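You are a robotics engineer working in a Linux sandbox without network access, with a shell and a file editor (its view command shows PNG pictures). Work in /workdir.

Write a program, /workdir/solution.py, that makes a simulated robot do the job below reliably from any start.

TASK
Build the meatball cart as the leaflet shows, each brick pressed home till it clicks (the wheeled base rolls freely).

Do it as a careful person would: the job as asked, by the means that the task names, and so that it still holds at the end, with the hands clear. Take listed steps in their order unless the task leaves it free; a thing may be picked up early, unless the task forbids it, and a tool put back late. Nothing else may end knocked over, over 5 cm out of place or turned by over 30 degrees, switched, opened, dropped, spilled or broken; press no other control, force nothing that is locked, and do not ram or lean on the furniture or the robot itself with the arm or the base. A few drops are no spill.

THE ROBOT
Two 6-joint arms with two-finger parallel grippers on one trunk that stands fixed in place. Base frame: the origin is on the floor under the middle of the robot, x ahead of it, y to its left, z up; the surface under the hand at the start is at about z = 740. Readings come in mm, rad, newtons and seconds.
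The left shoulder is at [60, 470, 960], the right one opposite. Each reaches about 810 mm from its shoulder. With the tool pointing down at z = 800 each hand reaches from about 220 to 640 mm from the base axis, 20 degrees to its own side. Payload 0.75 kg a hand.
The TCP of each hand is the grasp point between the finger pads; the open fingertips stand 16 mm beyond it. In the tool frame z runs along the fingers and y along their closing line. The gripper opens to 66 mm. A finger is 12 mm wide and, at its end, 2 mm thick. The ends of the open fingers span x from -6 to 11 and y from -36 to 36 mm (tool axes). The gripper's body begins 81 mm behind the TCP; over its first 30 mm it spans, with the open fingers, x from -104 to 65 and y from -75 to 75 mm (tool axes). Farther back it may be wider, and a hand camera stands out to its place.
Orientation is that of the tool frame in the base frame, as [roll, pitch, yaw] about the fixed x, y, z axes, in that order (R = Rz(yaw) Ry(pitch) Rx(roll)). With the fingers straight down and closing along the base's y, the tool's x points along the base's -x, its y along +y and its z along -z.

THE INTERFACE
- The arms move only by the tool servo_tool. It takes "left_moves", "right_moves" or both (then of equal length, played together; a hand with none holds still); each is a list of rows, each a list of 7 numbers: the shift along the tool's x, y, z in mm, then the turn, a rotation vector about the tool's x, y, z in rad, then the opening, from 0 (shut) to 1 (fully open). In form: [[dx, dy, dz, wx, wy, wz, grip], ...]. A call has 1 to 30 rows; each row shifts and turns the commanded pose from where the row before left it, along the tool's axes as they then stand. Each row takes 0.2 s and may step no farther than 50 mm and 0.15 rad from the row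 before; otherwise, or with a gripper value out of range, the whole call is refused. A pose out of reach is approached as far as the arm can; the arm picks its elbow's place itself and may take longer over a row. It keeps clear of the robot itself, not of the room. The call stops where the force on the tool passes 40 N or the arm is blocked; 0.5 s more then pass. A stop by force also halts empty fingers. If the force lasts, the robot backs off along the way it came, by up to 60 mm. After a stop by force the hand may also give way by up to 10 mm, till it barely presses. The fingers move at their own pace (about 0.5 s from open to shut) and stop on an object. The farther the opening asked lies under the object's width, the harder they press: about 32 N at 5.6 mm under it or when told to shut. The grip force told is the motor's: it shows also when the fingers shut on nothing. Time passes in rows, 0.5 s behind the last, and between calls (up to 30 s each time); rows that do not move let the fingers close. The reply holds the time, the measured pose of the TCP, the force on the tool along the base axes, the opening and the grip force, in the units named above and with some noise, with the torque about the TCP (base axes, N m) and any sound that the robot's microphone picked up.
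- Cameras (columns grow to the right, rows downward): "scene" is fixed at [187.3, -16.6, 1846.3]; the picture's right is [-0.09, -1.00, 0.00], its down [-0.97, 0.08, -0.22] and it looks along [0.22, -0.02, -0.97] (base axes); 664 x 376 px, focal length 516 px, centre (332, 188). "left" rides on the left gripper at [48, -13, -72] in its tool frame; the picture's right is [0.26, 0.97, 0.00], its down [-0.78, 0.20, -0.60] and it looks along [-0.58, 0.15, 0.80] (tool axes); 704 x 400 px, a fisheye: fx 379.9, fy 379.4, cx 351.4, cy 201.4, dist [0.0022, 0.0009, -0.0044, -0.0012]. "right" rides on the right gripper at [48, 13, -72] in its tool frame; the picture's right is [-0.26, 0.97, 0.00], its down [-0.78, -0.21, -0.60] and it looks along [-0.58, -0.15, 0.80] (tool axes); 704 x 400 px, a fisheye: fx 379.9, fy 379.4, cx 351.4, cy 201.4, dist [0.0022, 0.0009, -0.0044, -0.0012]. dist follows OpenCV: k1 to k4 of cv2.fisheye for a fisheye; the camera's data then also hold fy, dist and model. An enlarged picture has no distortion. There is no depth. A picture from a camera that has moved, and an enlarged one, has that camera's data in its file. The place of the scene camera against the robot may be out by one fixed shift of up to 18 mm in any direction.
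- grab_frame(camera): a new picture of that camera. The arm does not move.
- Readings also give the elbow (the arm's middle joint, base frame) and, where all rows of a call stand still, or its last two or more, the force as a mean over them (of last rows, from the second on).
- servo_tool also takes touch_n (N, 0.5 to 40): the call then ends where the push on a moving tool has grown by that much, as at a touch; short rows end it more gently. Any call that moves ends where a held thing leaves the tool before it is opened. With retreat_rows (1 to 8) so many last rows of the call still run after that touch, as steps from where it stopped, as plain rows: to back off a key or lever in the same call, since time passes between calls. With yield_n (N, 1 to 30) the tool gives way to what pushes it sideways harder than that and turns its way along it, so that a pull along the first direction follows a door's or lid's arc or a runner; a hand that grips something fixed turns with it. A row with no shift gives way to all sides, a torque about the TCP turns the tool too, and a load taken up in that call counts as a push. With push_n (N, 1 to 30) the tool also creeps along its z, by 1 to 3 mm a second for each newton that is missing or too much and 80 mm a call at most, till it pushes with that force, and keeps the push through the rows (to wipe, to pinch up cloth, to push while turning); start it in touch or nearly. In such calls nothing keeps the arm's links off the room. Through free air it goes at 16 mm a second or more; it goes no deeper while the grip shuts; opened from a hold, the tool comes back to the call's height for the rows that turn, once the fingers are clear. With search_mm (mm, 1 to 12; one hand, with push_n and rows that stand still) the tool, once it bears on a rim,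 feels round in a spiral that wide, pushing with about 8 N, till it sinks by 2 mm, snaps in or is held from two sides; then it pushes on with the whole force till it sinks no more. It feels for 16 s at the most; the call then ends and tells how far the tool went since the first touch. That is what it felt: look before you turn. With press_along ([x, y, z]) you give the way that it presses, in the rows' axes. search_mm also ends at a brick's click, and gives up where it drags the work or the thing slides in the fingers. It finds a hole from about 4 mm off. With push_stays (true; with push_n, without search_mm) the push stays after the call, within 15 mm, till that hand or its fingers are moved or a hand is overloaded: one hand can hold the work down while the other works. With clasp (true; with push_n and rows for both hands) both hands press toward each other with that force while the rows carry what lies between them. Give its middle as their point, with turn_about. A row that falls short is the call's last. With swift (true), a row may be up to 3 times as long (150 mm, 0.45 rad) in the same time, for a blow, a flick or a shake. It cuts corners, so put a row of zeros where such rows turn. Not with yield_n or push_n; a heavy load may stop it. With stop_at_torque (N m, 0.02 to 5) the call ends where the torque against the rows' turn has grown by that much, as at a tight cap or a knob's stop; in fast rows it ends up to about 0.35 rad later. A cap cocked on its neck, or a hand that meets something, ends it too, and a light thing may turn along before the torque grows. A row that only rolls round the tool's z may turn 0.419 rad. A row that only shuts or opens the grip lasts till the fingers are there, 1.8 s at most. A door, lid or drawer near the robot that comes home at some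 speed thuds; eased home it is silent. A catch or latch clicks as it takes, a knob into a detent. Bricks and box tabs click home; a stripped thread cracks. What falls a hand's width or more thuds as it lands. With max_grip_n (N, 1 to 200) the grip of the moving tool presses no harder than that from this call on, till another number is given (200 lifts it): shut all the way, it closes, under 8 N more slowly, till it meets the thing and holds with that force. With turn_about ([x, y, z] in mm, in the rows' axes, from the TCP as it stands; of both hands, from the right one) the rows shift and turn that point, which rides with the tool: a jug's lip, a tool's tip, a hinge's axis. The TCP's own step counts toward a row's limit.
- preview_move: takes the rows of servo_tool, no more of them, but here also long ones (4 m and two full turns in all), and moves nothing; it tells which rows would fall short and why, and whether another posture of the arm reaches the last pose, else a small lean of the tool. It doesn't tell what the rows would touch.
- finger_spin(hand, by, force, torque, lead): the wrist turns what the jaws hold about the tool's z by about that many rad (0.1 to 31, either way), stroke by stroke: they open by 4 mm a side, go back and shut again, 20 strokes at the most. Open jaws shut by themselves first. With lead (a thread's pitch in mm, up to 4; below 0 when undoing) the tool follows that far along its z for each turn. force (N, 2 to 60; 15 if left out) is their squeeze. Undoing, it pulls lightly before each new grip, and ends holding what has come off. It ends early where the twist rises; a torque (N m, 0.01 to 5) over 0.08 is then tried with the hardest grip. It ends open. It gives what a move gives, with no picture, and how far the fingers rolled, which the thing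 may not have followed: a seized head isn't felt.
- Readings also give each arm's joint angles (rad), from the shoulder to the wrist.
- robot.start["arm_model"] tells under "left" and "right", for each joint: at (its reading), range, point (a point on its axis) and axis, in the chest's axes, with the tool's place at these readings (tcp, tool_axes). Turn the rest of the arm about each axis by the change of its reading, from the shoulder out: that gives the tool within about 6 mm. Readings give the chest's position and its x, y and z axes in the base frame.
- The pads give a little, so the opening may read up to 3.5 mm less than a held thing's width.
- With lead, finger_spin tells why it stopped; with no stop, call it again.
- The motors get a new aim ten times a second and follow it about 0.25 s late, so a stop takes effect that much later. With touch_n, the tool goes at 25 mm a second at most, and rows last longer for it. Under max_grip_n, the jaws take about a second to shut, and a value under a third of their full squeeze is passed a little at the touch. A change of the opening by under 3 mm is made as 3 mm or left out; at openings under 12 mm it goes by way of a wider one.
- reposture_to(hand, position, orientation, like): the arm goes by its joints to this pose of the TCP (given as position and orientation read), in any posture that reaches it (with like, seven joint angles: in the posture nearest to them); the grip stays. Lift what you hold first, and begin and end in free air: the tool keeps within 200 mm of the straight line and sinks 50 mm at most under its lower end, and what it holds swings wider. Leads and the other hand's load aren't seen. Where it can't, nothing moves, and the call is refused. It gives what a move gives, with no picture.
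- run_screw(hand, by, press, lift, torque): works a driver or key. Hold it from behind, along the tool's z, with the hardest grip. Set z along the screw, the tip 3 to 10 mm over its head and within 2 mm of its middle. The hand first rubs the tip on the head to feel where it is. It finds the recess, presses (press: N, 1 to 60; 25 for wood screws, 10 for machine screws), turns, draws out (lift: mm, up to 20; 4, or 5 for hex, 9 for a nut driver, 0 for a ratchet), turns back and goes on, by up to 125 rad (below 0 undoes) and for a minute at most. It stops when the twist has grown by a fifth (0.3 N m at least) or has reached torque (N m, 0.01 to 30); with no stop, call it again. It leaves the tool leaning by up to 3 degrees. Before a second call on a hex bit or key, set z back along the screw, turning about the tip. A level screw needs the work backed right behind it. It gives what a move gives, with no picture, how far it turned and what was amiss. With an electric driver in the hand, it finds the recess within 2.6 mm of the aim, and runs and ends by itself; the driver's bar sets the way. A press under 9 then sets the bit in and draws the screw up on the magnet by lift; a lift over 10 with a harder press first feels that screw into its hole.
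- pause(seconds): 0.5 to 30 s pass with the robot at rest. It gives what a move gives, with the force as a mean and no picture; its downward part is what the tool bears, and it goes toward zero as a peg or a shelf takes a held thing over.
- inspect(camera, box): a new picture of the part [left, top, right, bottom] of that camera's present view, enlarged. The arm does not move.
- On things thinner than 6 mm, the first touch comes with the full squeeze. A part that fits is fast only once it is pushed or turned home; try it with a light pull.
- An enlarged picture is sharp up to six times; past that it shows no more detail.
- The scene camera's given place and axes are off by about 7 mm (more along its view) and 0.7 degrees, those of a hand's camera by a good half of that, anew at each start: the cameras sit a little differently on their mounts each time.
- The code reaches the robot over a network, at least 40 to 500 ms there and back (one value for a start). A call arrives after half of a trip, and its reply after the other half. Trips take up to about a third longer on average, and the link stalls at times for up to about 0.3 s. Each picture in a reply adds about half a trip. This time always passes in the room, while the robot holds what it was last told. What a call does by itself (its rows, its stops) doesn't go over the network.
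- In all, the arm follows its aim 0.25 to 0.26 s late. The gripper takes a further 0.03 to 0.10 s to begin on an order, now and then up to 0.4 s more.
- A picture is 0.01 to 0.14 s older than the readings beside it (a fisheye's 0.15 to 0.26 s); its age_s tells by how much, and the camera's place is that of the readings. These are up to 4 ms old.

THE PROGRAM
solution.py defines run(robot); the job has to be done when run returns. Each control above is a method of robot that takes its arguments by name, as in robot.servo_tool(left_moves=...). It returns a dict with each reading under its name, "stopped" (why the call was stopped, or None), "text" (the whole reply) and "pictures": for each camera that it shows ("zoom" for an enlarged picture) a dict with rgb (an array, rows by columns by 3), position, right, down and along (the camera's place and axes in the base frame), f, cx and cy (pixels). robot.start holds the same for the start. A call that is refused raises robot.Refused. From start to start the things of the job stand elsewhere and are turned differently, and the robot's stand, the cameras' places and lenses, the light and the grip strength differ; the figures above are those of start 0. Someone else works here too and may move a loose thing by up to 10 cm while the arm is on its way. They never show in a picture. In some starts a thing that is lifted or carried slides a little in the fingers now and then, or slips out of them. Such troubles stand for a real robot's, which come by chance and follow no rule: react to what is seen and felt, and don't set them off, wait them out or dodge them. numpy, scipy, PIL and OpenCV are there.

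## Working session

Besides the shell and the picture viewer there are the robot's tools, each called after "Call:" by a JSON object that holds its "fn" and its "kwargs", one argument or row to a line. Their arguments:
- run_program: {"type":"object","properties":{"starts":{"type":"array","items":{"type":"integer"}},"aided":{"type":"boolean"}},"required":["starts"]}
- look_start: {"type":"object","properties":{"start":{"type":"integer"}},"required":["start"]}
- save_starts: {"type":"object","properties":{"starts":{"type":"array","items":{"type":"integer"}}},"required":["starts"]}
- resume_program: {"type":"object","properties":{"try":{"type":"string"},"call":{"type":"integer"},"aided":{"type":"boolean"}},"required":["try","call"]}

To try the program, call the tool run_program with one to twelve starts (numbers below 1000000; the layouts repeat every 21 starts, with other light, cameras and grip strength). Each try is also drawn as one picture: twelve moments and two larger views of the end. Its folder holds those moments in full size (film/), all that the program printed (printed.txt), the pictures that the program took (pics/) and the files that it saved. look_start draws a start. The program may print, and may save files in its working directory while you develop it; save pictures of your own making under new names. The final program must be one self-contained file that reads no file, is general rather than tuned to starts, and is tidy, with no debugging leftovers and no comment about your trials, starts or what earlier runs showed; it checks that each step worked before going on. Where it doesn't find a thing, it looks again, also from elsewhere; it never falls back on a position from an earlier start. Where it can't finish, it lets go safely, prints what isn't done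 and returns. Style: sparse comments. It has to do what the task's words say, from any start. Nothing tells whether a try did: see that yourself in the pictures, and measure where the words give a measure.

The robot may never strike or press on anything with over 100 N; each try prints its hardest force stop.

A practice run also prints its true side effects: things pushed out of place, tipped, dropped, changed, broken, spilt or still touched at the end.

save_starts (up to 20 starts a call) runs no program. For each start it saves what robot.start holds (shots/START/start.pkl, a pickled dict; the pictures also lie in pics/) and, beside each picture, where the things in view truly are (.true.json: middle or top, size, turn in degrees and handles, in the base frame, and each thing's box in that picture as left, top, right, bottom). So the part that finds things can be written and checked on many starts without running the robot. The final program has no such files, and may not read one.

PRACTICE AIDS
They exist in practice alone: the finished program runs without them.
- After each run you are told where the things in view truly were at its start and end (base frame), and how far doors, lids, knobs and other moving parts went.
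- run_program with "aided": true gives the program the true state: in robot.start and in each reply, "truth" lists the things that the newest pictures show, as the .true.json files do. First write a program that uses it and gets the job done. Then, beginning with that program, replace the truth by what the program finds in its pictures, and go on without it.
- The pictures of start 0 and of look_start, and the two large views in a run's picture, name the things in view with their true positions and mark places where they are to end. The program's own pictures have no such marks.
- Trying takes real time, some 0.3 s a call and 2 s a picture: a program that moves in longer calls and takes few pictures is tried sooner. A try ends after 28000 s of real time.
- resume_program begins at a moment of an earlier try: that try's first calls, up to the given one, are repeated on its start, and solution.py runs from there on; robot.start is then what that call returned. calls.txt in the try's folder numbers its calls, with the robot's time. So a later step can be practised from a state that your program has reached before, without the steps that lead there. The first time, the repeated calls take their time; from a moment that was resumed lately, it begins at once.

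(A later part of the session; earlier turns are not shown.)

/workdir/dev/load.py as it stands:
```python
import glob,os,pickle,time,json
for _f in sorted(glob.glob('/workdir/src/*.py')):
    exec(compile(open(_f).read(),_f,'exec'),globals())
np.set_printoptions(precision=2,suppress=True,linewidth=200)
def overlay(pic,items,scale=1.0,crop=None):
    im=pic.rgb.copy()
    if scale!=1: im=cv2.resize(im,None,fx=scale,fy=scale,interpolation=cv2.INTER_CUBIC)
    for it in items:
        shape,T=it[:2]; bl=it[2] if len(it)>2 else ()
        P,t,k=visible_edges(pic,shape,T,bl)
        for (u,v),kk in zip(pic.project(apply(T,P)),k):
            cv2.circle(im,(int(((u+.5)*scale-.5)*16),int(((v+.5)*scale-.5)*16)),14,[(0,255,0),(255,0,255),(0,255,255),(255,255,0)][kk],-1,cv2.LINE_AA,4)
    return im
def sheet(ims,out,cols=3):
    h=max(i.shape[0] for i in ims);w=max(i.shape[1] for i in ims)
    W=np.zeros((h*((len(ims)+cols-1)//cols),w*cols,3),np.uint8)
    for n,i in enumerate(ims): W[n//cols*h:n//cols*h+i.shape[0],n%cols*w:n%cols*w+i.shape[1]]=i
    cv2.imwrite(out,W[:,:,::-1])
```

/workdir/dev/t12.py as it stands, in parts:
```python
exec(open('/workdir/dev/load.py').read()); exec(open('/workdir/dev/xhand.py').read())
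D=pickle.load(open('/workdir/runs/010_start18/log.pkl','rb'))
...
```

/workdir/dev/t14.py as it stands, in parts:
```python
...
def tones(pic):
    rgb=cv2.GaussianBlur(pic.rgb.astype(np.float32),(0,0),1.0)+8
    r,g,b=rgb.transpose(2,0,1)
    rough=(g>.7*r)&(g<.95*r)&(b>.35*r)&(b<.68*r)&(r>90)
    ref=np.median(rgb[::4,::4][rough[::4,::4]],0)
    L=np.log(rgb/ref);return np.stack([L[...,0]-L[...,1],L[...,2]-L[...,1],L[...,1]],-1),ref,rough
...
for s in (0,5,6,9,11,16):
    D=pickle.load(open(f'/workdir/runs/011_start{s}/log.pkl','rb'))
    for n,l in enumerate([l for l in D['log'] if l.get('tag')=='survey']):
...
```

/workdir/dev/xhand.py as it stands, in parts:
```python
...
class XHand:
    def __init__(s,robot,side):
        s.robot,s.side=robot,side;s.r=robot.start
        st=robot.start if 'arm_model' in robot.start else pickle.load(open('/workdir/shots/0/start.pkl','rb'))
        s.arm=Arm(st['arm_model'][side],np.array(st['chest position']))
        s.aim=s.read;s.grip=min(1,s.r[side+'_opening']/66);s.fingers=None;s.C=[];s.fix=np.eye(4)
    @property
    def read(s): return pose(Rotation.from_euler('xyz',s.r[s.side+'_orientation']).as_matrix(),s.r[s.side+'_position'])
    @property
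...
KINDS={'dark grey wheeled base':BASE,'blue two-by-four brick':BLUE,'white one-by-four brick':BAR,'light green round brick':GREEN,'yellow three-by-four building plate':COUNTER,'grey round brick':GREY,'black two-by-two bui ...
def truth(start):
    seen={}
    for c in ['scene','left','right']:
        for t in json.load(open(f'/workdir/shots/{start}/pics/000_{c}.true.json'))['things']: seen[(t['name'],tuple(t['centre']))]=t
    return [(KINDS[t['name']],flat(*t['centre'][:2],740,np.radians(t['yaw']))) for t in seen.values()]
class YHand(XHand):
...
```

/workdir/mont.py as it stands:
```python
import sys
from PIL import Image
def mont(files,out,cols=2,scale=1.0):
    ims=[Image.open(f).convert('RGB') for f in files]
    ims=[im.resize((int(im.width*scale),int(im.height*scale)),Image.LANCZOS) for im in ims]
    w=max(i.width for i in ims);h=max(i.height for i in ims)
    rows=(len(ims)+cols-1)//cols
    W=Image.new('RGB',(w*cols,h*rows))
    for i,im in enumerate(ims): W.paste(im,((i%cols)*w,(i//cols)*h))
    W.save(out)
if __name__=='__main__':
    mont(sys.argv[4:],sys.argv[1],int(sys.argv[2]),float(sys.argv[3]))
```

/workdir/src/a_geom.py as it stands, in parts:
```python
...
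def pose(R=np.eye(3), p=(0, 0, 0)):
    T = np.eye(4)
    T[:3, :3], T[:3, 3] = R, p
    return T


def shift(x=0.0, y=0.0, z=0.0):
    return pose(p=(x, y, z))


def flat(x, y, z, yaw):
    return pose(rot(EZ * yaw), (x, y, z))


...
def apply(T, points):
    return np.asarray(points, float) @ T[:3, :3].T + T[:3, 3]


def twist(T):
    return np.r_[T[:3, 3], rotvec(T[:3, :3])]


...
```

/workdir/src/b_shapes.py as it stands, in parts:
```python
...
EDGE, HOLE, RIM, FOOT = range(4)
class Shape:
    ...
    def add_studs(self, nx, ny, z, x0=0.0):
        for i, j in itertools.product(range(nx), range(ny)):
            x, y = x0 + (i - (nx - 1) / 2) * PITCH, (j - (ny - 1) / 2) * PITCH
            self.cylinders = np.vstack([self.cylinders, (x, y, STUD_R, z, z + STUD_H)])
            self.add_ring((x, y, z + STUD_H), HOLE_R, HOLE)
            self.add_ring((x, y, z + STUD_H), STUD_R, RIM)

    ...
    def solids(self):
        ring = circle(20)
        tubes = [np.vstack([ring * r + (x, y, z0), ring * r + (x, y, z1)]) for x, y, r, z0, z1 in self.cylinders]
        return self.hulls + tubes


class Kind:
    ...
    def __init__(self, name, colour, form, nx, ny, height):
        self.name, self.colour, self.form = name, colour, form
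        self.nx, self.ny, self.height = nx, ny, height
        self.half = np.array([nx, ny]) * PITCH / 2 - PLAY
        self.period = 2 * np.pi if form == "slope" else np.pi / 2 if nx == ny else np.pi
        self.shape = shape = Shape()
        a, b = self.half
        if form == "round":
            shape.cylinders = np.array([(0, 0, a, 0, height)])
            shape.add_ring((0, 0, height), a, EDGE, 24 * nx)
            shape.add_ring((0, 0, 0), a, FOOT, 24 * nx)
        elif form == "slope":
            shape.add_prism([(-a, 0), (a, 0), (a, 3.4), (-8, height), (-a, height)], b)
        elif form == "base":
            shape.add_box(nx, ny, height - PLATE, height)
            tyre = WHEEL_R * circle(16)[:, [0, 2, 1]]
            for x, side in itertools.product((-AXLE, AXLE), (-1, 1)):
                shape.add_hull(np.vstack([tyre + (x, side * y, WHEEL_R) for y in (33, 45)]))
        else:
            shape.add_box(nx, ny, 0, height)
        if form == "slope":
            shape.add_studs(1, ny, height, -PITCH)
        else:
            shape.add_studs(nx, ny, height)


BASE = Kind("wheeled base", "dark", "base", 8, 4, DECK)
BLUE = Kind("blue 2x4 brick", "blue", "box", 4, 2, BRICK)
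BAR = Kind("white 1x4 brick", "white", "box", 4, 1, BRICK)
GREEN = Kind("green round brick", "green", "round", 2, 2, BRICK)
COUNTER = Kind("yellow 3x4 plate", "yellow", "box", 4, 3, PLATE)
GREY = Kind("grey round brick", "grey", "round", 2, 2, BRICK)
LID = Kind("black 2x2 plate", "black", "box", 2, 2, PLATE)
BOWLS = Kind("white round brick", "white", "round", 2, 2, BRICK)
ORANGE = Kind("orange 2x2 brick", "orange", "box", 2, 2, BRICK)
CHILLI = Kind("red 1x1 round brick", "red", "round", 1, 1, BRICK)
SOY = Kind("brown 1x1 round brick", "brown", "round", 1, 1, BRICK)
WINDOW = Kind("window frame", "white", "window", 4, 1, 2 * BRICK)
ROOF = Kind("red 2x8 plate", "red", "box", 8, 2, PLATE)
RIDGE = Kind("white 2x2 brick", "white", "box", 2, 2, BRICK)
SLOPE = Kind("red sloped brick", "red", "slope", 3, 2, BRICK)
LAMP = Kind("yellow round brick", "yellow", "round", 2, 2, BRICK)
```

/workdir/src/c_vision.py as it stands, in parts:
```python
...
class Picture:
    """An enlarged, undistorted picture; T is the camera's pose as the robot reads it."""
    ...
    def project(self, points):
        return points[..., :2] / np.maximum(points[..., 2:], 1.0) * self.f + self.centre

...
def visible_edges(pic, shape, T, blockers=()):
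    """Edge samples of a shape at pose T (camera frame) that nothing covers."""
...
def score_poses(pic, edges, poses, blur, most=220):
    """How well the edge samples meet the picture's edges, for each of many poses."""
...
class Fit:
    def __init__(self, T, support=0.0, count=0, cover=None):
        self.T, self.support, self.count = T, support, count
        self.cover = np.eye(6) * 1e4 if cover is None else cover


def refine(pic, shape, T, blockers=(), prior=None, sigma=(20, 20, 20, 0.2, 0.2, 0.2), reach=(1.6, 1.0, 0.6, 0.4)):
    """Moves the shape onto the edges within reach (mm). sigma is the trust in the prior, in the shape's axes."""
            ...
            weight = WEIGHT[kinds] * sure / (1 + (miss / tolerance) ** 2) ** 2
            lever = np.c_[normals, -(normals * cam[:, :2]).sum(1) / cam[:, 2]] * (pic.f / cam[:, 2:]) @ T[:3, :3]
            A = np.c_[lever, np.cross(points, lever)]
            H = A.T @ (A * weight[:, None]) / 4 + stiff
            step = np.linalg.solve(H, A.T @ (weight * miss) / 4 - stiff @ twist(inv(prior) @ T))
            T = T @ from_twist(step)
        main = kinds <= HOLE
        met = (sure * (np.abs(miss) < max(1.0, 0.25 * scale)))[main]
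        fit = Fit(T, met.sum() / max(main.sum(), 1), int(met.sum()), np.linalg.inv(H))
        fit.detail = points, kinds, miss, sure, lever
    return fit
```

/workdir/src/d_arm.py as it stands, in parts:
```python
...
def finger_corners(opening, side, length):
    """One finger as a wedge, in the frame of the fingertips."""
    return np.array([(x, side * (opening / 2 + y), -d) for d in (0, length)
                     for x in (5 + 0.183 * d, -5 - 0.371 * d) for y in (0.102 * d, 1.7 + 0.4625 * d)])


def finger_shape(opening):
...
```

View /tmp/s.png

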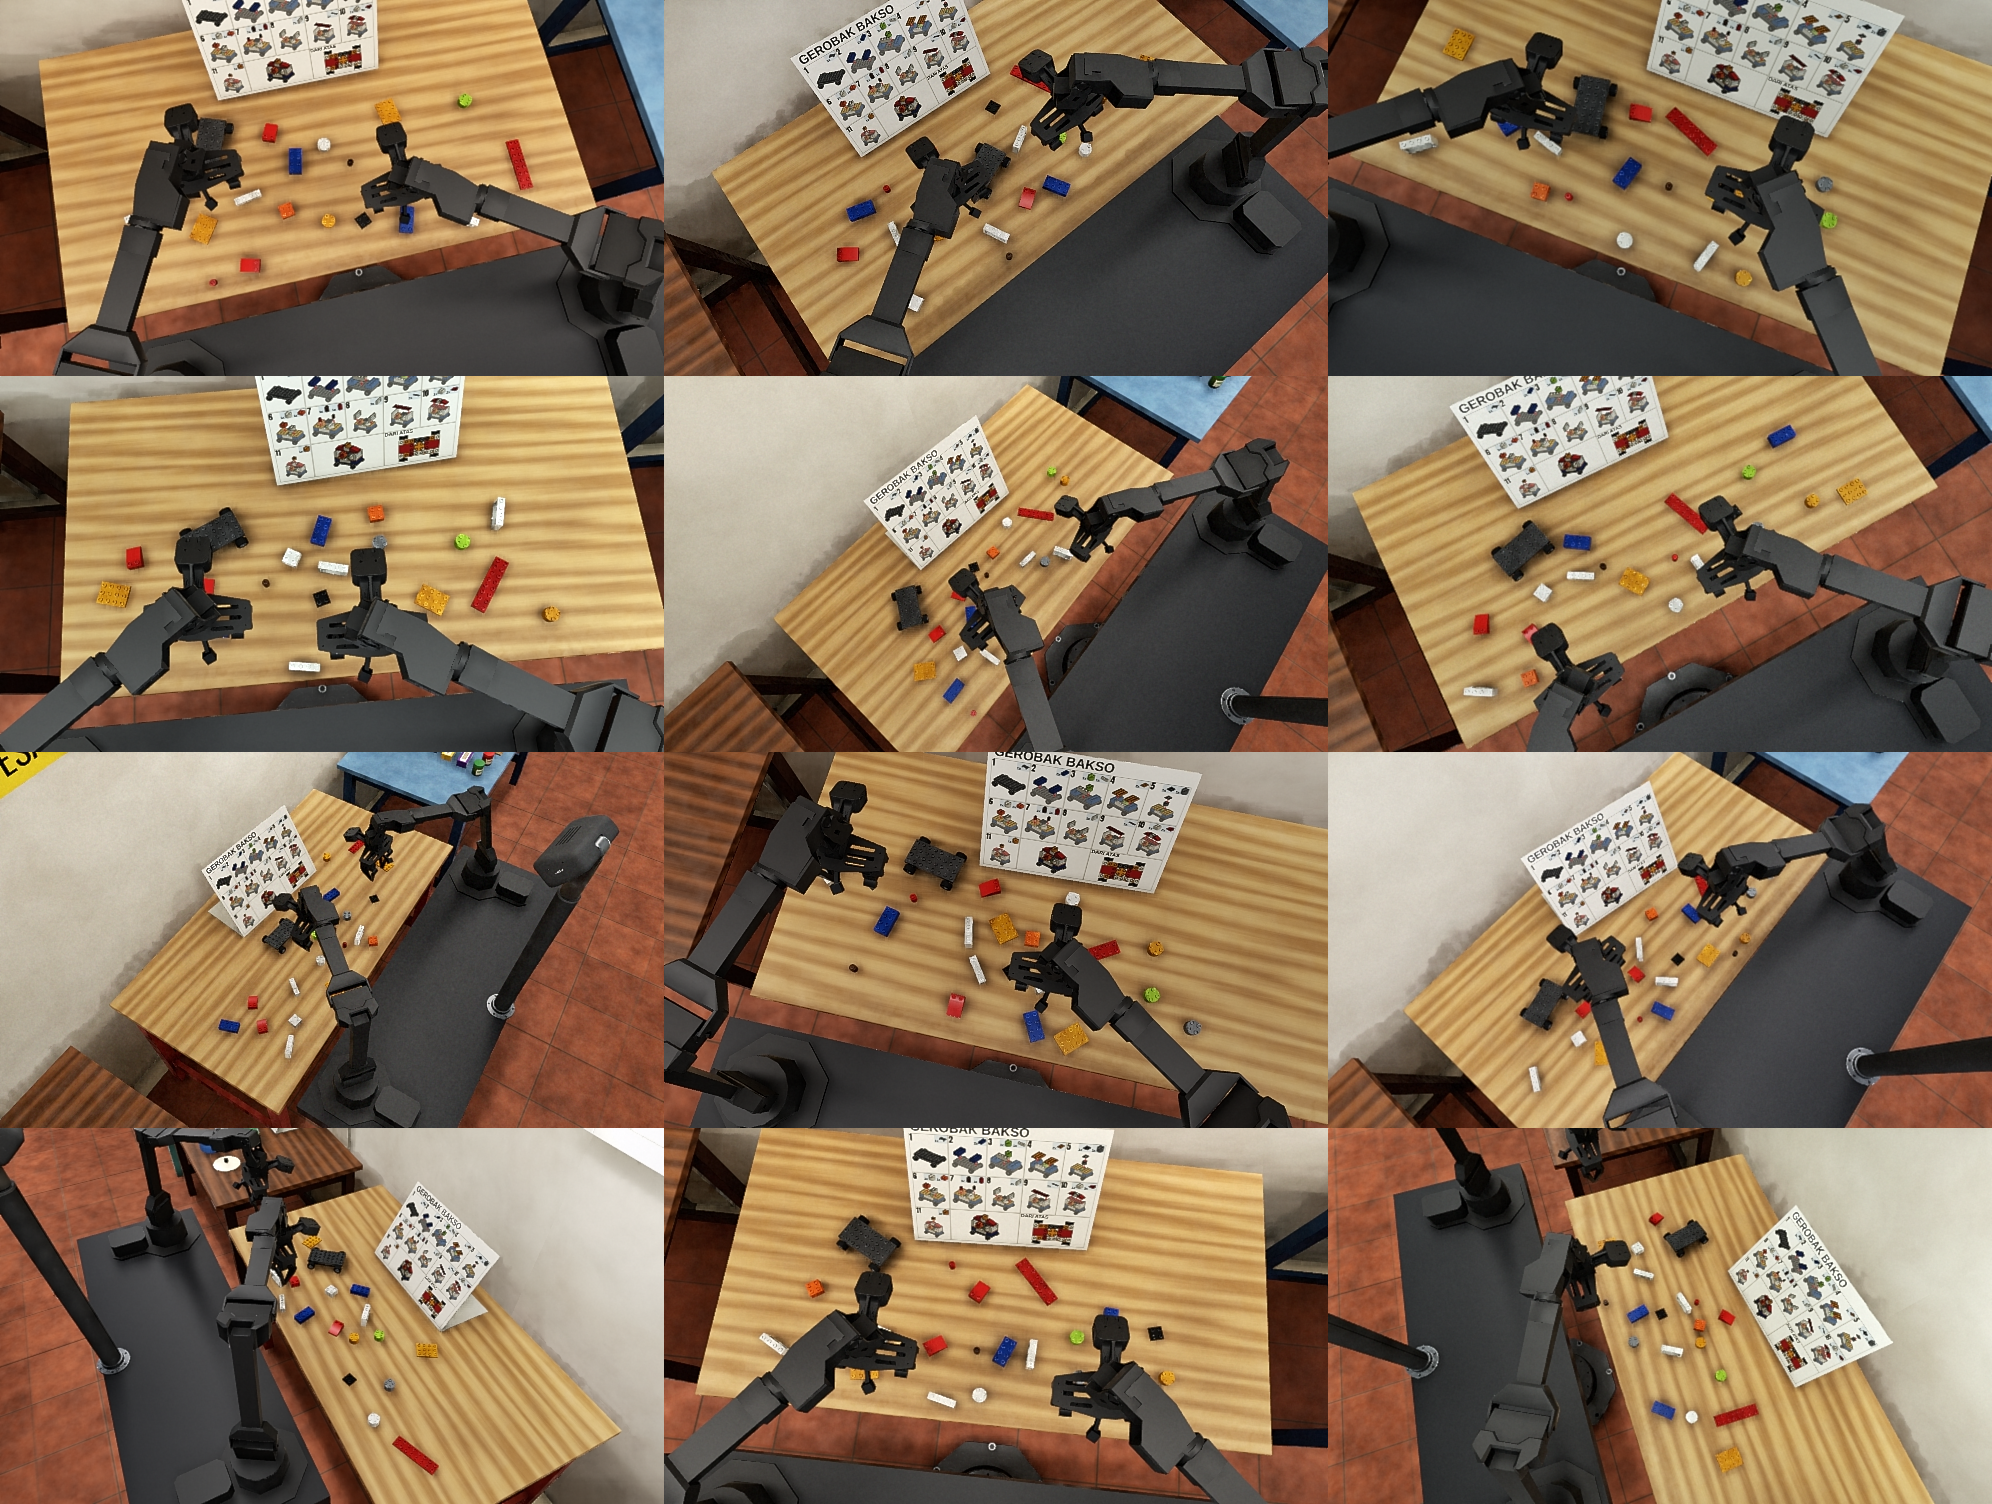

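```bash
cd /workdir; cat > dev/t15.py <<'E'
# closer look at slope, window and base for their shapes
exec(open('/workdir/dev/load.py').read())
import glob
for r in ['006_start18','007_start18','008_start18','009_start18','010_start18']:
    try:
        L=pickle.load(open(f'runs/{r}/log.pkl','rb'))
    except Exception as e: print(r,e); continue
    L=L['log'] if isinstance(L,dict) else L
    print(r,[(e.get('tag')) for e in L if e.get('kind')=='pic'])
E
python3 dev/t15.py; python3 mont.py /tmp/s.png 3 1 runs/003_start0/pics/00[2-7]_zoom.png
```

```text
006_start18 ['fingers', '0', '0', '0', '0', '0', '0', '0', '0', '0', '0', '1', '1', '1', '2', '2', '2', '3', '3', '3', '4', '4', '4', '6', '6', '6', '11', '11', '11', '12', '12', '12', '13', '13', '13', 'fingers', '4', '4', '4', '5', '5', '5', '8', '8', '8', '10', '10', '10', '14', '14', '14']
007_start18 ['fingers', 'pre', 'pre2', 'shut', 'lift', 'base', 'base2', 'base3', 'down', 'down', 'pushed', 'after']
008_start18 []
009_start18 ['fingers', 'pre', 'lift', 'base', 'hover', 'touch', 'pushed', 'after']
010_start18 ['fingers', 'fingers', 'l', 'm', 'l', 'm', 'hand', 'hand', 'hand', 'hand']
```

View /tmp/s.png

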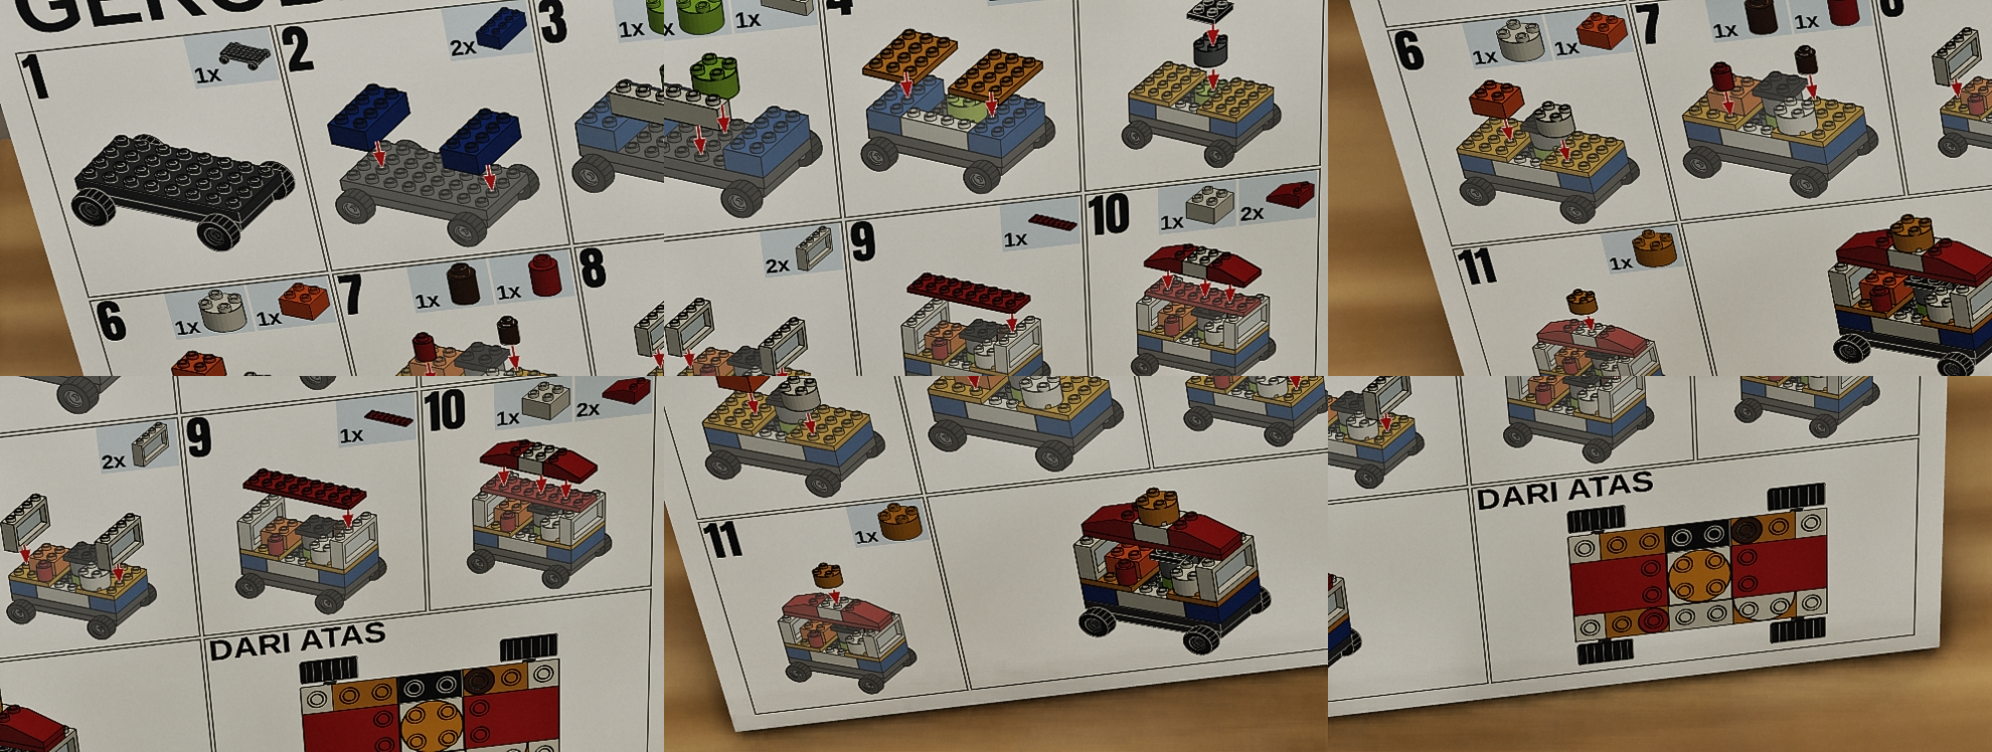

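```bash
cd /workdir; cat > src/c2_find.py <<'E'


# ---------------------------------------------------------------- finding parts on the table

# Ranges of log(R/G), log(B/G) and log G, taken against the table's wood.
COLOURS = {
    "wood": ((-0.13, 0.24), (-0.24, 0.17), (-1.1, 0.4)),
    "yellow": ((-0.08, 0.42), (-9, -0.26), (-1.4, 0.6)),
    "green": ((-9, -0.17), (-9, 0.1), (-1.4, 0.7)),
    "orange": ((0.26, 1.15), (-9, 0.05), (-1.5, 0.4)),
    "red": ((0.3, 9), (-0.3, 0.8), (-3.5, 0.2)),
    "brown": ((0.05, 1.0), (-0.5, 0.5), (-3.5, -0.7)),
    "blue": ((-9, -0.05), (0.68, 9), (-3.5, 0.5)),
    "white": ((-0.42, 0.02), (0.17, 0.75), (-0.55, 9)),
    "grey": ((-0.42, 0.02), (0.17, 0.75), (-1.4, 0.3)),
    "dark": ((-0.42, 0.1), (0.1, 0.8), (-9, -0.4)),
}
COLOURS["black"] = COLOURS["dark"]
SHRINK = 2


def silhouette(pic, solids, T, grow=0):
    """The shrunken picture's pixels that convex solids cover."""
    mask = np.zeros(pic.size[::-1] // SHRINK, np.uint8)
    for corners in solids:
        cam = apply(T, corners)
        if cam[:, 2].max() > 5:
            pixels = ((pic.project(cam) + 0.5) / SHRINK - 0.5).clip(-1500, 1500)
            cv2.fillConvexPoly(mask, cv2.convexHull((pixels * 16).astype(np.int32)), 1, shift=4)
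    return swell(mask, grow)


def swell(mask, by):
    disc = cv2.getStructuringElement(cv2.MORPH_ELLIPSE, (2 * abs(by) + 1,) * 2)
    return (cv2.dilate if by > 0 else cv2.erode)(mask.astype(np.uint8), disc) > 0


class View:
    """A picture with its camera's true pose, sorted into colours."""

    def __init__(self, pic, camera, blockers, covered):
        self.pic, self.camera, self.blockers, self.covered = pic, camera, blockers, covered
        rgb = cv2.resize(pic.rgb, pic.size // SHRINK, interpolation=cv2.INTER_AREA).astype(np.float32) + 8
        r, g, b = rgb.transpose(2, 0, 1)
        rough = (g > 0.72 * r) & (g < 0.95 * r) & (b > 0.35 * r) & (b < 0.68 * r) & (r > 110)
        logs = np.log(rgb / (np.median(rgb[rough], 0) if rough.mean() > 0.03 else (200, 160, 104)))
        self.tones = np.stack([logs[..., 0] - logs[..., 1], logs[..., 2] - logs[..., 1], logs[..., 1]], -1)
        self.colour = {name: ~covered & (cv2.inRange(self.tones, *np.array(box, float).T.copy()) > 0)
                       for name, box in COLOURS.items()}
        busy = cv2.blur(np.abs(logs[..., 1] - cv2.GaussianBlur(logs[..., 1], (0, 0), 1.5)), (5, 5))
        self.wood = self.colour["wood"] & (busy < 0.045)

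    def on_plane(self, cells, z):
        """Where the rays through pixels of the shrunken picture meet a level plane."""
        rays = self.pic.rays((np.asarray(cells) + 0.5) * SHRINK - 0.5) @ self.camera[:3, :3].T
        return self.camera[:3, 3] + rays * ((z - self.camera[2, 3]) / np.minimum(rays[..., 2], -0.05))[..., None]

    def cover(self, kind, W, grow=0):
        return silhouette(self.pic, kind.bulk, inv(self.camera) @ W, grow)

    def evidence(self, kind, taken):
        plain = np.where(self.wood, -0.7, np.where(self.colour[kind.colour], 1.0, 0.0))
        return np.where(self.covered | taken, 0, plain).astype(np.float32)

    def guesses(self, kind, blob, taken):
        """Poses on the table whose outline suits a blob of colour, the best first."""
        cells = np.argwhere(blob)[:, ::-1]
        middle = self.on_plane(cells.mean(0), TABLE + kind.height / 2)
        evidence, found = self.evidence(kind, taken), []
        steps = 1 if kind.form == "round" else int(kind.period * np.hypot(*kind.half) / 5)
        for yaw in np.arange(steps) * kind.period / steps:
            inner = self.cover(kind, flat(*middle[:2], TABLE, yaw))
            if not 0.3 * inner.sum() < len(cells) < 12 * inner.sum():
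                return []
            x, y, w, h = cv2.boundingRect(swell(inner, 4).astype(np.uint8))
            inner = inner[y:y + h, x:x + w]
            stamp = np.where(inner, 1.0, np.where(swell(inner, 1), 0, np.where(swell(inner, 4), -0.25, 0)))
            (x0, y0), (x1, y1) = cells.min(0) - (w // 2, h // 2), cells.max(0) + (w // 2, h // 2)
            field = cv2.copyMakeBorder(evidence, h, h + 1, w, w + 1, cv2.BORDER_CONSTANT)
            field = field[y0 + h:y1 + h + 2, x0 + w:x1 + w + 2]
            score = cv2.matchTemplate(field, (stamp / inner.sum()).astype(np.float32), cv2.TM_CCORR)
            _, best, _, at = cv2.minMaxLoc(score)
            place = self.on_plane(cells.mean(0) + at + (x0 - x, y0 - y), TABLE + kind.height / 2)
            found.append((best, flat(*place[:2], TABLE, yaw)))
        found.sort(key=lambda f: -f[0])
        return [W for score, W in found[:4] if score > max(0.45, found[0][0] - 0.12)]

    def fit(self, shape, W, span, turns, slack, height, blockers=(), tries=2):
        """Searches round a pose for the shape's edges; slack is the doubt about the camera's pose."""
        T, blockers = inv(self.camera) @ W, [*self.blockers, *blockers]
        edges = visible_edges(self.pic, shape, T, blockers)
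        if (edges[2] <= HOLE).sum() < 20:
            return Fit(T)
        towards = inv(T)[:3, 3] - EZ * height
        grid = np.arange(-span, span + 0.1, 1.5)
        moves = np.array([(x, y, 0) + towards * z for x in grid for y in grid
                          for z in ((-slack, 0, slack) if slack > 0.015 else (0,))])
        poses = np.array([flat(0, 0, 0, turn) for turn in turns])[:, None].repeat(len(moves), 1)
        poses[..., :3, 3] = moves
        poses = T @ poses.reshape(-1, 4, 4)
        scale = self.pic.f / np.linalg.norm(towards)
        scores = score_poses(self.pic, edges, poses, 3.0 if scale > 2.6 else 1.6, 110)
        doubt = np.linalg.norm(towards) * slack
        sigma = (9, 9, max(doubt, 1), slack, slack, 0.15)
        fits = []
        for _ in range(tries):
            start = poses[scores.argmax()]
            fits.append(refine(self.pic, shape, start, blockers, sigma=sigma, reach=(2.0, 1.3, 0.8, 0.5)))
            scores[np.linalg.norm((poses - start)[:, :3, [0, 3]] * (15, 1), axis=(1, 2)) < 3] = 0
        return max(fits, key=lambda f: f.support)

    def judge(self, kind, fit, taken):
        """Adds to a fit how well the colours bear it out."""
        inner = silhouette(self.pic, kind.bulk, fit.T)
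        seen = swell(inner, -1) & ~self.covered & ~taken
        whole = len(kind.shape.edges(inv(fit.T)[:3, 3])[0])
        fit.kind, fit.mask, fit.share = kind, inner, fit.samples / max(whole, 1)
        fit.paint = self.colour[kind.colour][seen].mean() if seen.any() else 0.0
        fit.tone = np.median(self.tones[seen], 0) if seen.any() else np.zeros(3)
        fit.quality = fit.support * min(1.0, 0.4 + fit.paint) * min(1.0, 0.3 + fit.share)
        return fit

    def detect(self, kinds, slack, taken=None):
        taken = np.zeros_like(self.covered) if taken is None else taken
        found = []
        for colour in dict.fromkeys(kind.colour for kind in kinds):
            free = swell(swell(swell(self.colour[colour] & ~taken, 1), -3), 2)
            count, labels = cv2.connectedComponents(free.astype(np.uint8))
            for blob in (labels == n for n in range(1, count)):
                near = swell(blob, 6) & ~swell(blob, 2) & ~self.covered
                gone = taken
                while (blob & ~gone).sum() > 40 and self.wood[near].sum() > 0.25 * near.sum():
                    fits = [self.judge(kind, self.fit(kind.shape, W, 3.0, kind.turns, slack, kind.height, tries=1), gone)
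                            for kind in kinds if kind.colour == colour for W in self.guesses(kind, blob & ~gone, gone)]
                    fits = [f for f in fits if f.quality > 0.42 and (f.mask & blob & ~gone).sum() > 30]
                    if not fits:
                        break
                    found.append(max(fits, key=lambda f: f.quality * f.count ** 0.25))
                    gone = gone | swell(found[-1].mask, 2)
        kept = []
        for fit in sorted(found, key=lambda f: -f.quality * f.count ** 0.25):
            if all((fit.mask & other.mask).sum() < 0.4 * fit.mask.sum() for other in kept):
                kept.append(fit)
        return kept
E
python3 - <<'E'
import re
p='/workdir/src/b_shapes.py';s=open(p).read()
s=s.replace('''            shape.add_studs(nx, ny, height)

''','''            shape.add_studs(nx, ny, height)
        self.bulk = shape.solids()[:1 if form != "base" else 5]
        step = 2.0 / np.hypot(a, b)
        self.turns = (np.arange(9) * np.pi / 18 if nx > 1 else (0,)) if form == "round" else (-step, 0, step)

''')
s+='''KINDS = (BASE, BLUE, BAR, GREEN, COUNTER, GREY, LID, BOWLS, ORANGE, CHILLI, SOY, WINDOW, ROOF, RIDGE, SLOPE, LAMP)
'''
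open(p,'w').write(s)
p='/workdir/src/c_vision.py';s=open(p).read()
s=s.replace('''    def __init__(self, T, support=0.0, count=0, cover=None):
        self.T, self.support, self.count = T, support, count
''','''    def __init__(self, T, support=0.0, count=0, samples=0, cover=None):
        self.T, self.support, self.count, self.samples = T, support, count, samples
''').replace("int(met.sum()), np.linalg.inv(H))","int(met.sum()), len(points), np.linalg.inv(H))")
open(p,'w').write(s)
p='/workdir/dev/xhand.py';s=open(p).read()
s=s.replace("KINDS={","NAMES={").replace("KINDS[t['name']]","NAMES[t['name']]")
open(p,'w').write(s)
E
cat > dev/t16.py <<'E'
import sys
exec(open('/workdir/dev/load.py').read()); exec(open('/workdir/dev/xhand.py').read())
def calib(pic,read,opening):
    T0=inv(pic.T)@read@TIPS;S=finger_shape(opening);e=(S.points,S.tangents,S.kinds);S.planes=[]
    g=np.arange(-13.5,13.6,1.5)
    H=np.array([T0@shift(x,y,z) for x in g for y in g for z in g]);sc=score_poses(pic,e,H,3.0)
    f=max((refine(pic,S,H[i],prior=T0,sigma=(9,9,9,.01,.01,.01),reach=(2,1.6,1,.6,.4)) for i in np.argsort(-sc)[:5]),key=lambda f:f.support)
    return f
def rd(r,h): return pose(Rotation.from_euler('xyz',r[h+'_orientation']).as_matrix(),r[h+'_position'])
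if __name__=='__main__':
  s=int(sys.argv[1]);D=pickle.load(open(f'runs/011_start{s}/log.pkl','rb'));tr=truth(s)
  ims=[];F={}
  for n,l in enumerate([l for l in D['log'] if l.get('tag')=='survey']):
    pic=Picture(l['pic']);h=l['h'];read=rd(l['r'],h);op=l['r'][h+'_opening']
    if h not in F: f=calib(pic,read,op);F[h]=f.T;print('fingers',f.support,twist(inv(inv(pic.T)@read@TIPS)@f.T))
    t=time.process_time()
    fs=finger_shape(op);cov=silhouette(pic,[finger_corners(op,sd,80) for sd in(-1,1)],F[h],3)
    V=View(pic,read@TIPS@inv(F[h]),[(fs,F[h],.6)],cov)
    fits=V.detect(KINDS,.04)
    print(n,h,'time',round(time.process_time()-t,1))
    for f in fits:
        W=V.camera@f.T;d=min(tr,key=lambda t:np.hypot(*(t[1][:2,3]-W[:2,3]))+(0 if t[0] is f.kind else 25))
        print('   ',f.kind.name.ljust(22),'q %.2f sup %.2f paint %.2f share %.2f'%(f.quality,f.support,f.paint,f.share),W[:3,3],f.tone,'' if d[0] is f.kind else 'NOT '+d[0].name,np.hypot(*(d[1][:2,3]-W[:2,3])).round())
    im=overlay(pic,[(f.kind.shape,f.T) for f in fits])
    m=cv2.resize((V.wood*1+cov*2).astype(np.uint8),None,fx=2,fy=2,interpolation=0)
    im[m==1]=im[m==1]//2;im[m==2]=(60,0,60)
    for f in fits: cv2.putText(im,f.kind.name[:14],tuple(int(x) for x in pic.project(f.T[:3,3])+(-30,-30)),0,.5,(255,255,255),1)
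    ims.append(im)
  sheet([cv2.resize(i,None,fx=.75,fy=.75,interpolation=cv2.INTER_AREA) for i in ims],'/tmp/s.png',4)
E
python3 dev/t16.py 0
```

```text
fingers 0.9599738299736404 [-2.27  0.44  1.11  0.01 -0.01 -0.01]
0 left time 0.6
1 left time 0.5
    white 1x4 brick        q 0.92 sup 0.92 paint 0.84 share 1.00 [281.18 300.19 733.17] [-0.19  0.38  0.31]  9.0
    red sloped brick       q 0.78 sup 0.78 paint 1.00 share 1.00 [480.12 422.19 741.66] [ 1.53  0.18 -1.5 ] NOT blue 2x4 brick 124.0
2 left time 0.9
    yellow 3x4 plate       q 0.91 sup 0.91 paint 1.00 share 1.00 [572.53 131.34 743.93] [ 0.15 -1.21 -0.09]  8.0
    blue 2x4 brick         q 0.94 sup 0.94 paint 0.98 share 0.97 [425.05 315.49 738.07] [-1.04  1.41 -1.07]  10.0
    white 2x2 brick        q 0.95 sup 0.95 paint 1.00 share 1.00 [475.8  195.38 750.32] [-0.22  0.4   0.38] NOT yellow 3x4 plate 108.0
    window frame           q 0.82 sup 0.82 paint 0.97 share 0.83 [283.8  293.54 721.14] [-0.22  0.41  0.44] NOT white 1x4 brick 8.0
    red sloped brick       q 0.71 sup 0.71 paint 0.97 share 0.77 [481.19 413.57 750.22] [ 1.5   0.2  -1.46] NOT blue 2x4 brick 117.0
3 left time 1.0
    yellow 3x4 plate       q 0.84 sup 0.84 paint 1.00 share 1.00 [571.37 125.32 749.29] [ 0.15 -1.29 -0.07]  12.0
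    orange 2x2 brick       q 0.85 sup 0.85 paint 0.95 share 1.00 [322.07 -88.9  740.85] [ 0.55 -0.61 -0.5 ]  8.0
    white 2x2 brick        q 0.85 sup 0.85 paint 1.00 share 1.00 [476.6  186.67 749.98] [-0.23  0.39  0.43] NOT yellow 3x4 plate 103.0
    red sloped brick       q 0.82 sup 0.82 paint 1.00 share 1.00 [351.47   9.48 741.01] [ 0.87  0.39 -0.78] NOT orange 2x2 brick 96.0
    window frame           q 0.72 sup 0.72 paint 1.00 share 1.00 [409.92  85.76 746.23] [-0.22  0.38  0.3 ]  8.0
    white 1x4 brick        q 0.73 sup 0.73 paint 1.00 share 0.96 [285.3  286.64 739.88] [-0.23  0.39  0.43]  11.0
    red sloped brick       q 0.75 sup 0.75 paint 0.99 share 0.82 [490.05 414.36 732.05] [ 1.52  0.21 -1.58] NOT blue 2x4 brick 123.0
    brown 1x1 round brick  q 0.84 sup 0.84 paint 0.98 share 1.00 [417.95 -98.35 722.61] [ 0.41 -0.12 -1.72]  28.0
    red 1x1 round brick    q 0.80 sup 0.80 paint 1.00 share 0.73 [270.14 166.94 727.28] [ 0.78  0.37 -0.97]  10.0
4 left time 0.9
    white 1x4 brick        q 0.90 sup 0.90 paint 1.00 share 1.00 [282.97 279.46 741.53] [-0.24  0.43  0.4 ]  15.0
    orange 2x2 brick       q 0.86 sup 0.86 paint 0.97 share 1.00 [319.53 -93.46 747.76] [ 0.56 -0.64 -0.46]  12.0
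    window frame           q 0.82 sup 0.89 paint 1.00 share 0.62 [406.92  78.98 749.04] [-0.24  0.42  0.33]  14.0
    red sloped brick       q 0.76 sup 0.76 paint 0.98 share 1.00 [343.97   7.07 753.79] [ 1.18  0.36 -1.08] NOT orange 2x2 brick 91.0
    white round brick      q 0.81 sup 0.81 paint 0.90 share 1.00 [ 216.43 -106.08  749.24] [-0.23  0.41  0.23]  7.0
    red 1x1 round brick    q 0.89 sup 0.89 paint 0.93 share 1.00 [274.49 161.93 720.26] [ 1.3   0.23 -1.54]  17.0
    brown 1x1 round brick  q 0.87 sup 0.87 paint 0.96 share 1.00 [ 424.36 -105.14  722.53] [ 0.39 -0.11 -1.63]  37.0
    blue 2x4 brick         q 0.68 sup 0.82 paint 0.99 share 0.53 [429.27 304.84 733.35] [-0.9   1.36 -1.08]  19.0
    blue 2x4 brick         q 0.54 sup 0.89 paint 0.94 share 0.31 [ 308.43 -191.93  738.62] [-0.7   1.41 -1.24]  19.0
fingers 0.980337712588141 [ 5.98  3.21 -4.13  0.    0.   -0.01]
5 right time 0.4
    white round brick      q 0.97 sup 0.97 paint 0.83 share 1.00 [ 418.32 -516.14  742.92] [-0.24  0.43 -0.31] NOT grey round brick 16.0
6 right time 0.3
    red 2x8 plate          q 0.82 sup 0.85 paint 0.96 share 0.67 [ 339.71 -310.49  743.22] [ 0.49  0.39 -0.51]  18.0
    grey round brick       q 0.90 sup 0.90 paint 0.99 share 1.00 [ 423.3  -524.38  744.73] [-0.24  0.43 -0.28]  16.0
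    yellow round brick     q 0.86 sup 0.86 paint 1.00 share 1.00 [ 514.59 -389.52  736.61] [ 0.17 -1.1  -0.2 ] NOT grey round brick 147.0
7 right time 0.9
    red 2x8 plate          q 0.88 sup 0.88 paint 0.99 share 0.99 [ 347.3  -316.11  743.07] [ 1.11  0.36 -1.21]  19.0
    yellow 3x4 plate       q 0.97 sup 0.97 paint 0.93 share 0.70 [ 216.65 -379.3   751.2 ] [ 0.13 -0.57 -0.14]  19.0
    yellow round brick     q 0.90 sup 0.90 paint 1.00 share 1.00 [ 523.22 -396.22  741.28] [ 0.16 -1.12 -0.17] NOT grey round brick 147.0
    green round brick      q 0.89 sup 0.89 paint 1.00 share 1.00 [ 435.07 -250.22  741.24] [-0.45 -0.88  0.19]  19.0
    window frame           q 0.78 sup 0.78 paint 1.00 share 1.00 [ 499.47 -236.79  737.18] [-0.21  0.38  0.31]  17.0
    grey round brick       q 0.85 sup 0.85 paint 0.95 share 1.00 [ 429.33 -527.35  756.61] [-0.25  0.42 -0.43]  15.0
    brown 1x1 round brick  q 0.94 sup 0.94 paint 0.92 share 0.87 [403.6  -84.97 721.99] [ 0.34 -0.14 -1.56]  12.0
    wheeled base           q 0.45 sup 0.51 paint 0.98 share 0.57 [516.37 -18.93 723.43] [-0.23  0.41 -1.13]  15.0
8 right time 1.1
    wheeled base           q 0.83 sup 0.83 paint 0.98 share 0.89 [521.83 -24.98 735.18] [-0.25  0.43 -0.98]  21.0
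    blue 2x4 brick         q 0.97 sup 0.97 paint 0.97 share 0.97 [ 311.35 -193.03  740.86] [-0.98  1.38 -1.01]  20.0
    red 2x8 plate          q 0.78 sup 0.78 paint 1.00 share 0.71 [ 355.33 -317.68  750.76] [ 1.47  0.32 -1.55]  20.0
    orange 2x2 brick       q 0.87 sup 0.87 paint 0.96 share 1.00 [ 323.97 -101.78  738.37] [ 0.57 -0.63 -0.44]  21.0
    white round brick      q 0.92 sup 0.92 paint 1.00 share 1.00 [ 221.46 -119.54  739.24] [-0.22  0.41  0.44]  21.0
    green round brick      q 0.93 sup 0.93 paint 1.00 share 1.00 [ 444.77 -252.42  744.16] [-0.44 -0.8   0.26]  21.0
    white 1x4 brick        q 0.84 sup 0.84 paint 0.98 share 1.00 [406.78  70.   753.15] [-0.22  0.4   0.37] NOT window frame 23.0
    brown 1x1 round brick  q 0.84 sup 0.84 paint 0.98 share 1.00 [417.72 -88.16 721.07] [ 0.37 -0.14 -1.6 ]  19.0
    red sloped brick       q 0.68 sup 0.68 paint 0.97 share 1.00 [351.61  -0.13 729.53] [ 0.75  0.41 -0.6 ] NOT orange 2x2 brick 87.0
    window frame           q 0.71 sup 0.91 paint 1.00 share 0.48 [ 509.91 -239.4   741.86] [-0.22  0.4   0.27]  21.0
9 right time 1.0
    red 2x8 plate          q 0.92 sup 0.92 paint 0.99 share 0.89 [ 363.27 -317.94  753.71] [ 1.43  0.31 -1.46]  23.0
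    blue 2x4 brick         q 0.97 sup 0.97 paint 0.98 share 0.74 [ 318.89 -192.68  746.55] [-0.88  1.34 -0.88]  23.0
    yellow 3x4 plate       q 0.94 sup 0.96 paint 0.91 share 0.68 [ 231.21 -379.9   757.79] [ 0.15 -0.79 -0.17]  22.0
    white round brick      q 0.94 sup 0.94 paint 0.96 share 1.00 [ 228.11 -119.69  745.66] [-0.24  0.4   0.31]  23.0
    orange 2x2 brick       q 0.87 sup 0.87 paint 0.97 share 1.00 [ 331.6  -101.31  742.52] [ 0.54 -0.76 -0.36]  23.0
    red sloped brick       q 0.83 sup 0.83 paint 1.00 share 1.00 [363.88   2.59 728.57] [ 1.14  0.38 -1.02] NOT brown 1x1 round brick 87.0
    window frame           q 0.74 sup 0.74 paint 0.98 share 0.93 [419.9   76.83 732.15] [-0.24  0.41  0.32]  21.0
    red 1x1 round brick    q 0.91 sup 0.91 paint 0.97 share 1.00 [275.7  160.67 721.64] [ 1.61  0.27 -2.29]  18.0
    brown 1x1 round brick  q 0.79 sup 0.79 paint 0.95 share 1.00 [432.11 -89.1  722.88] [ 0.36 -0.19 -1.6 ]  30.0
```

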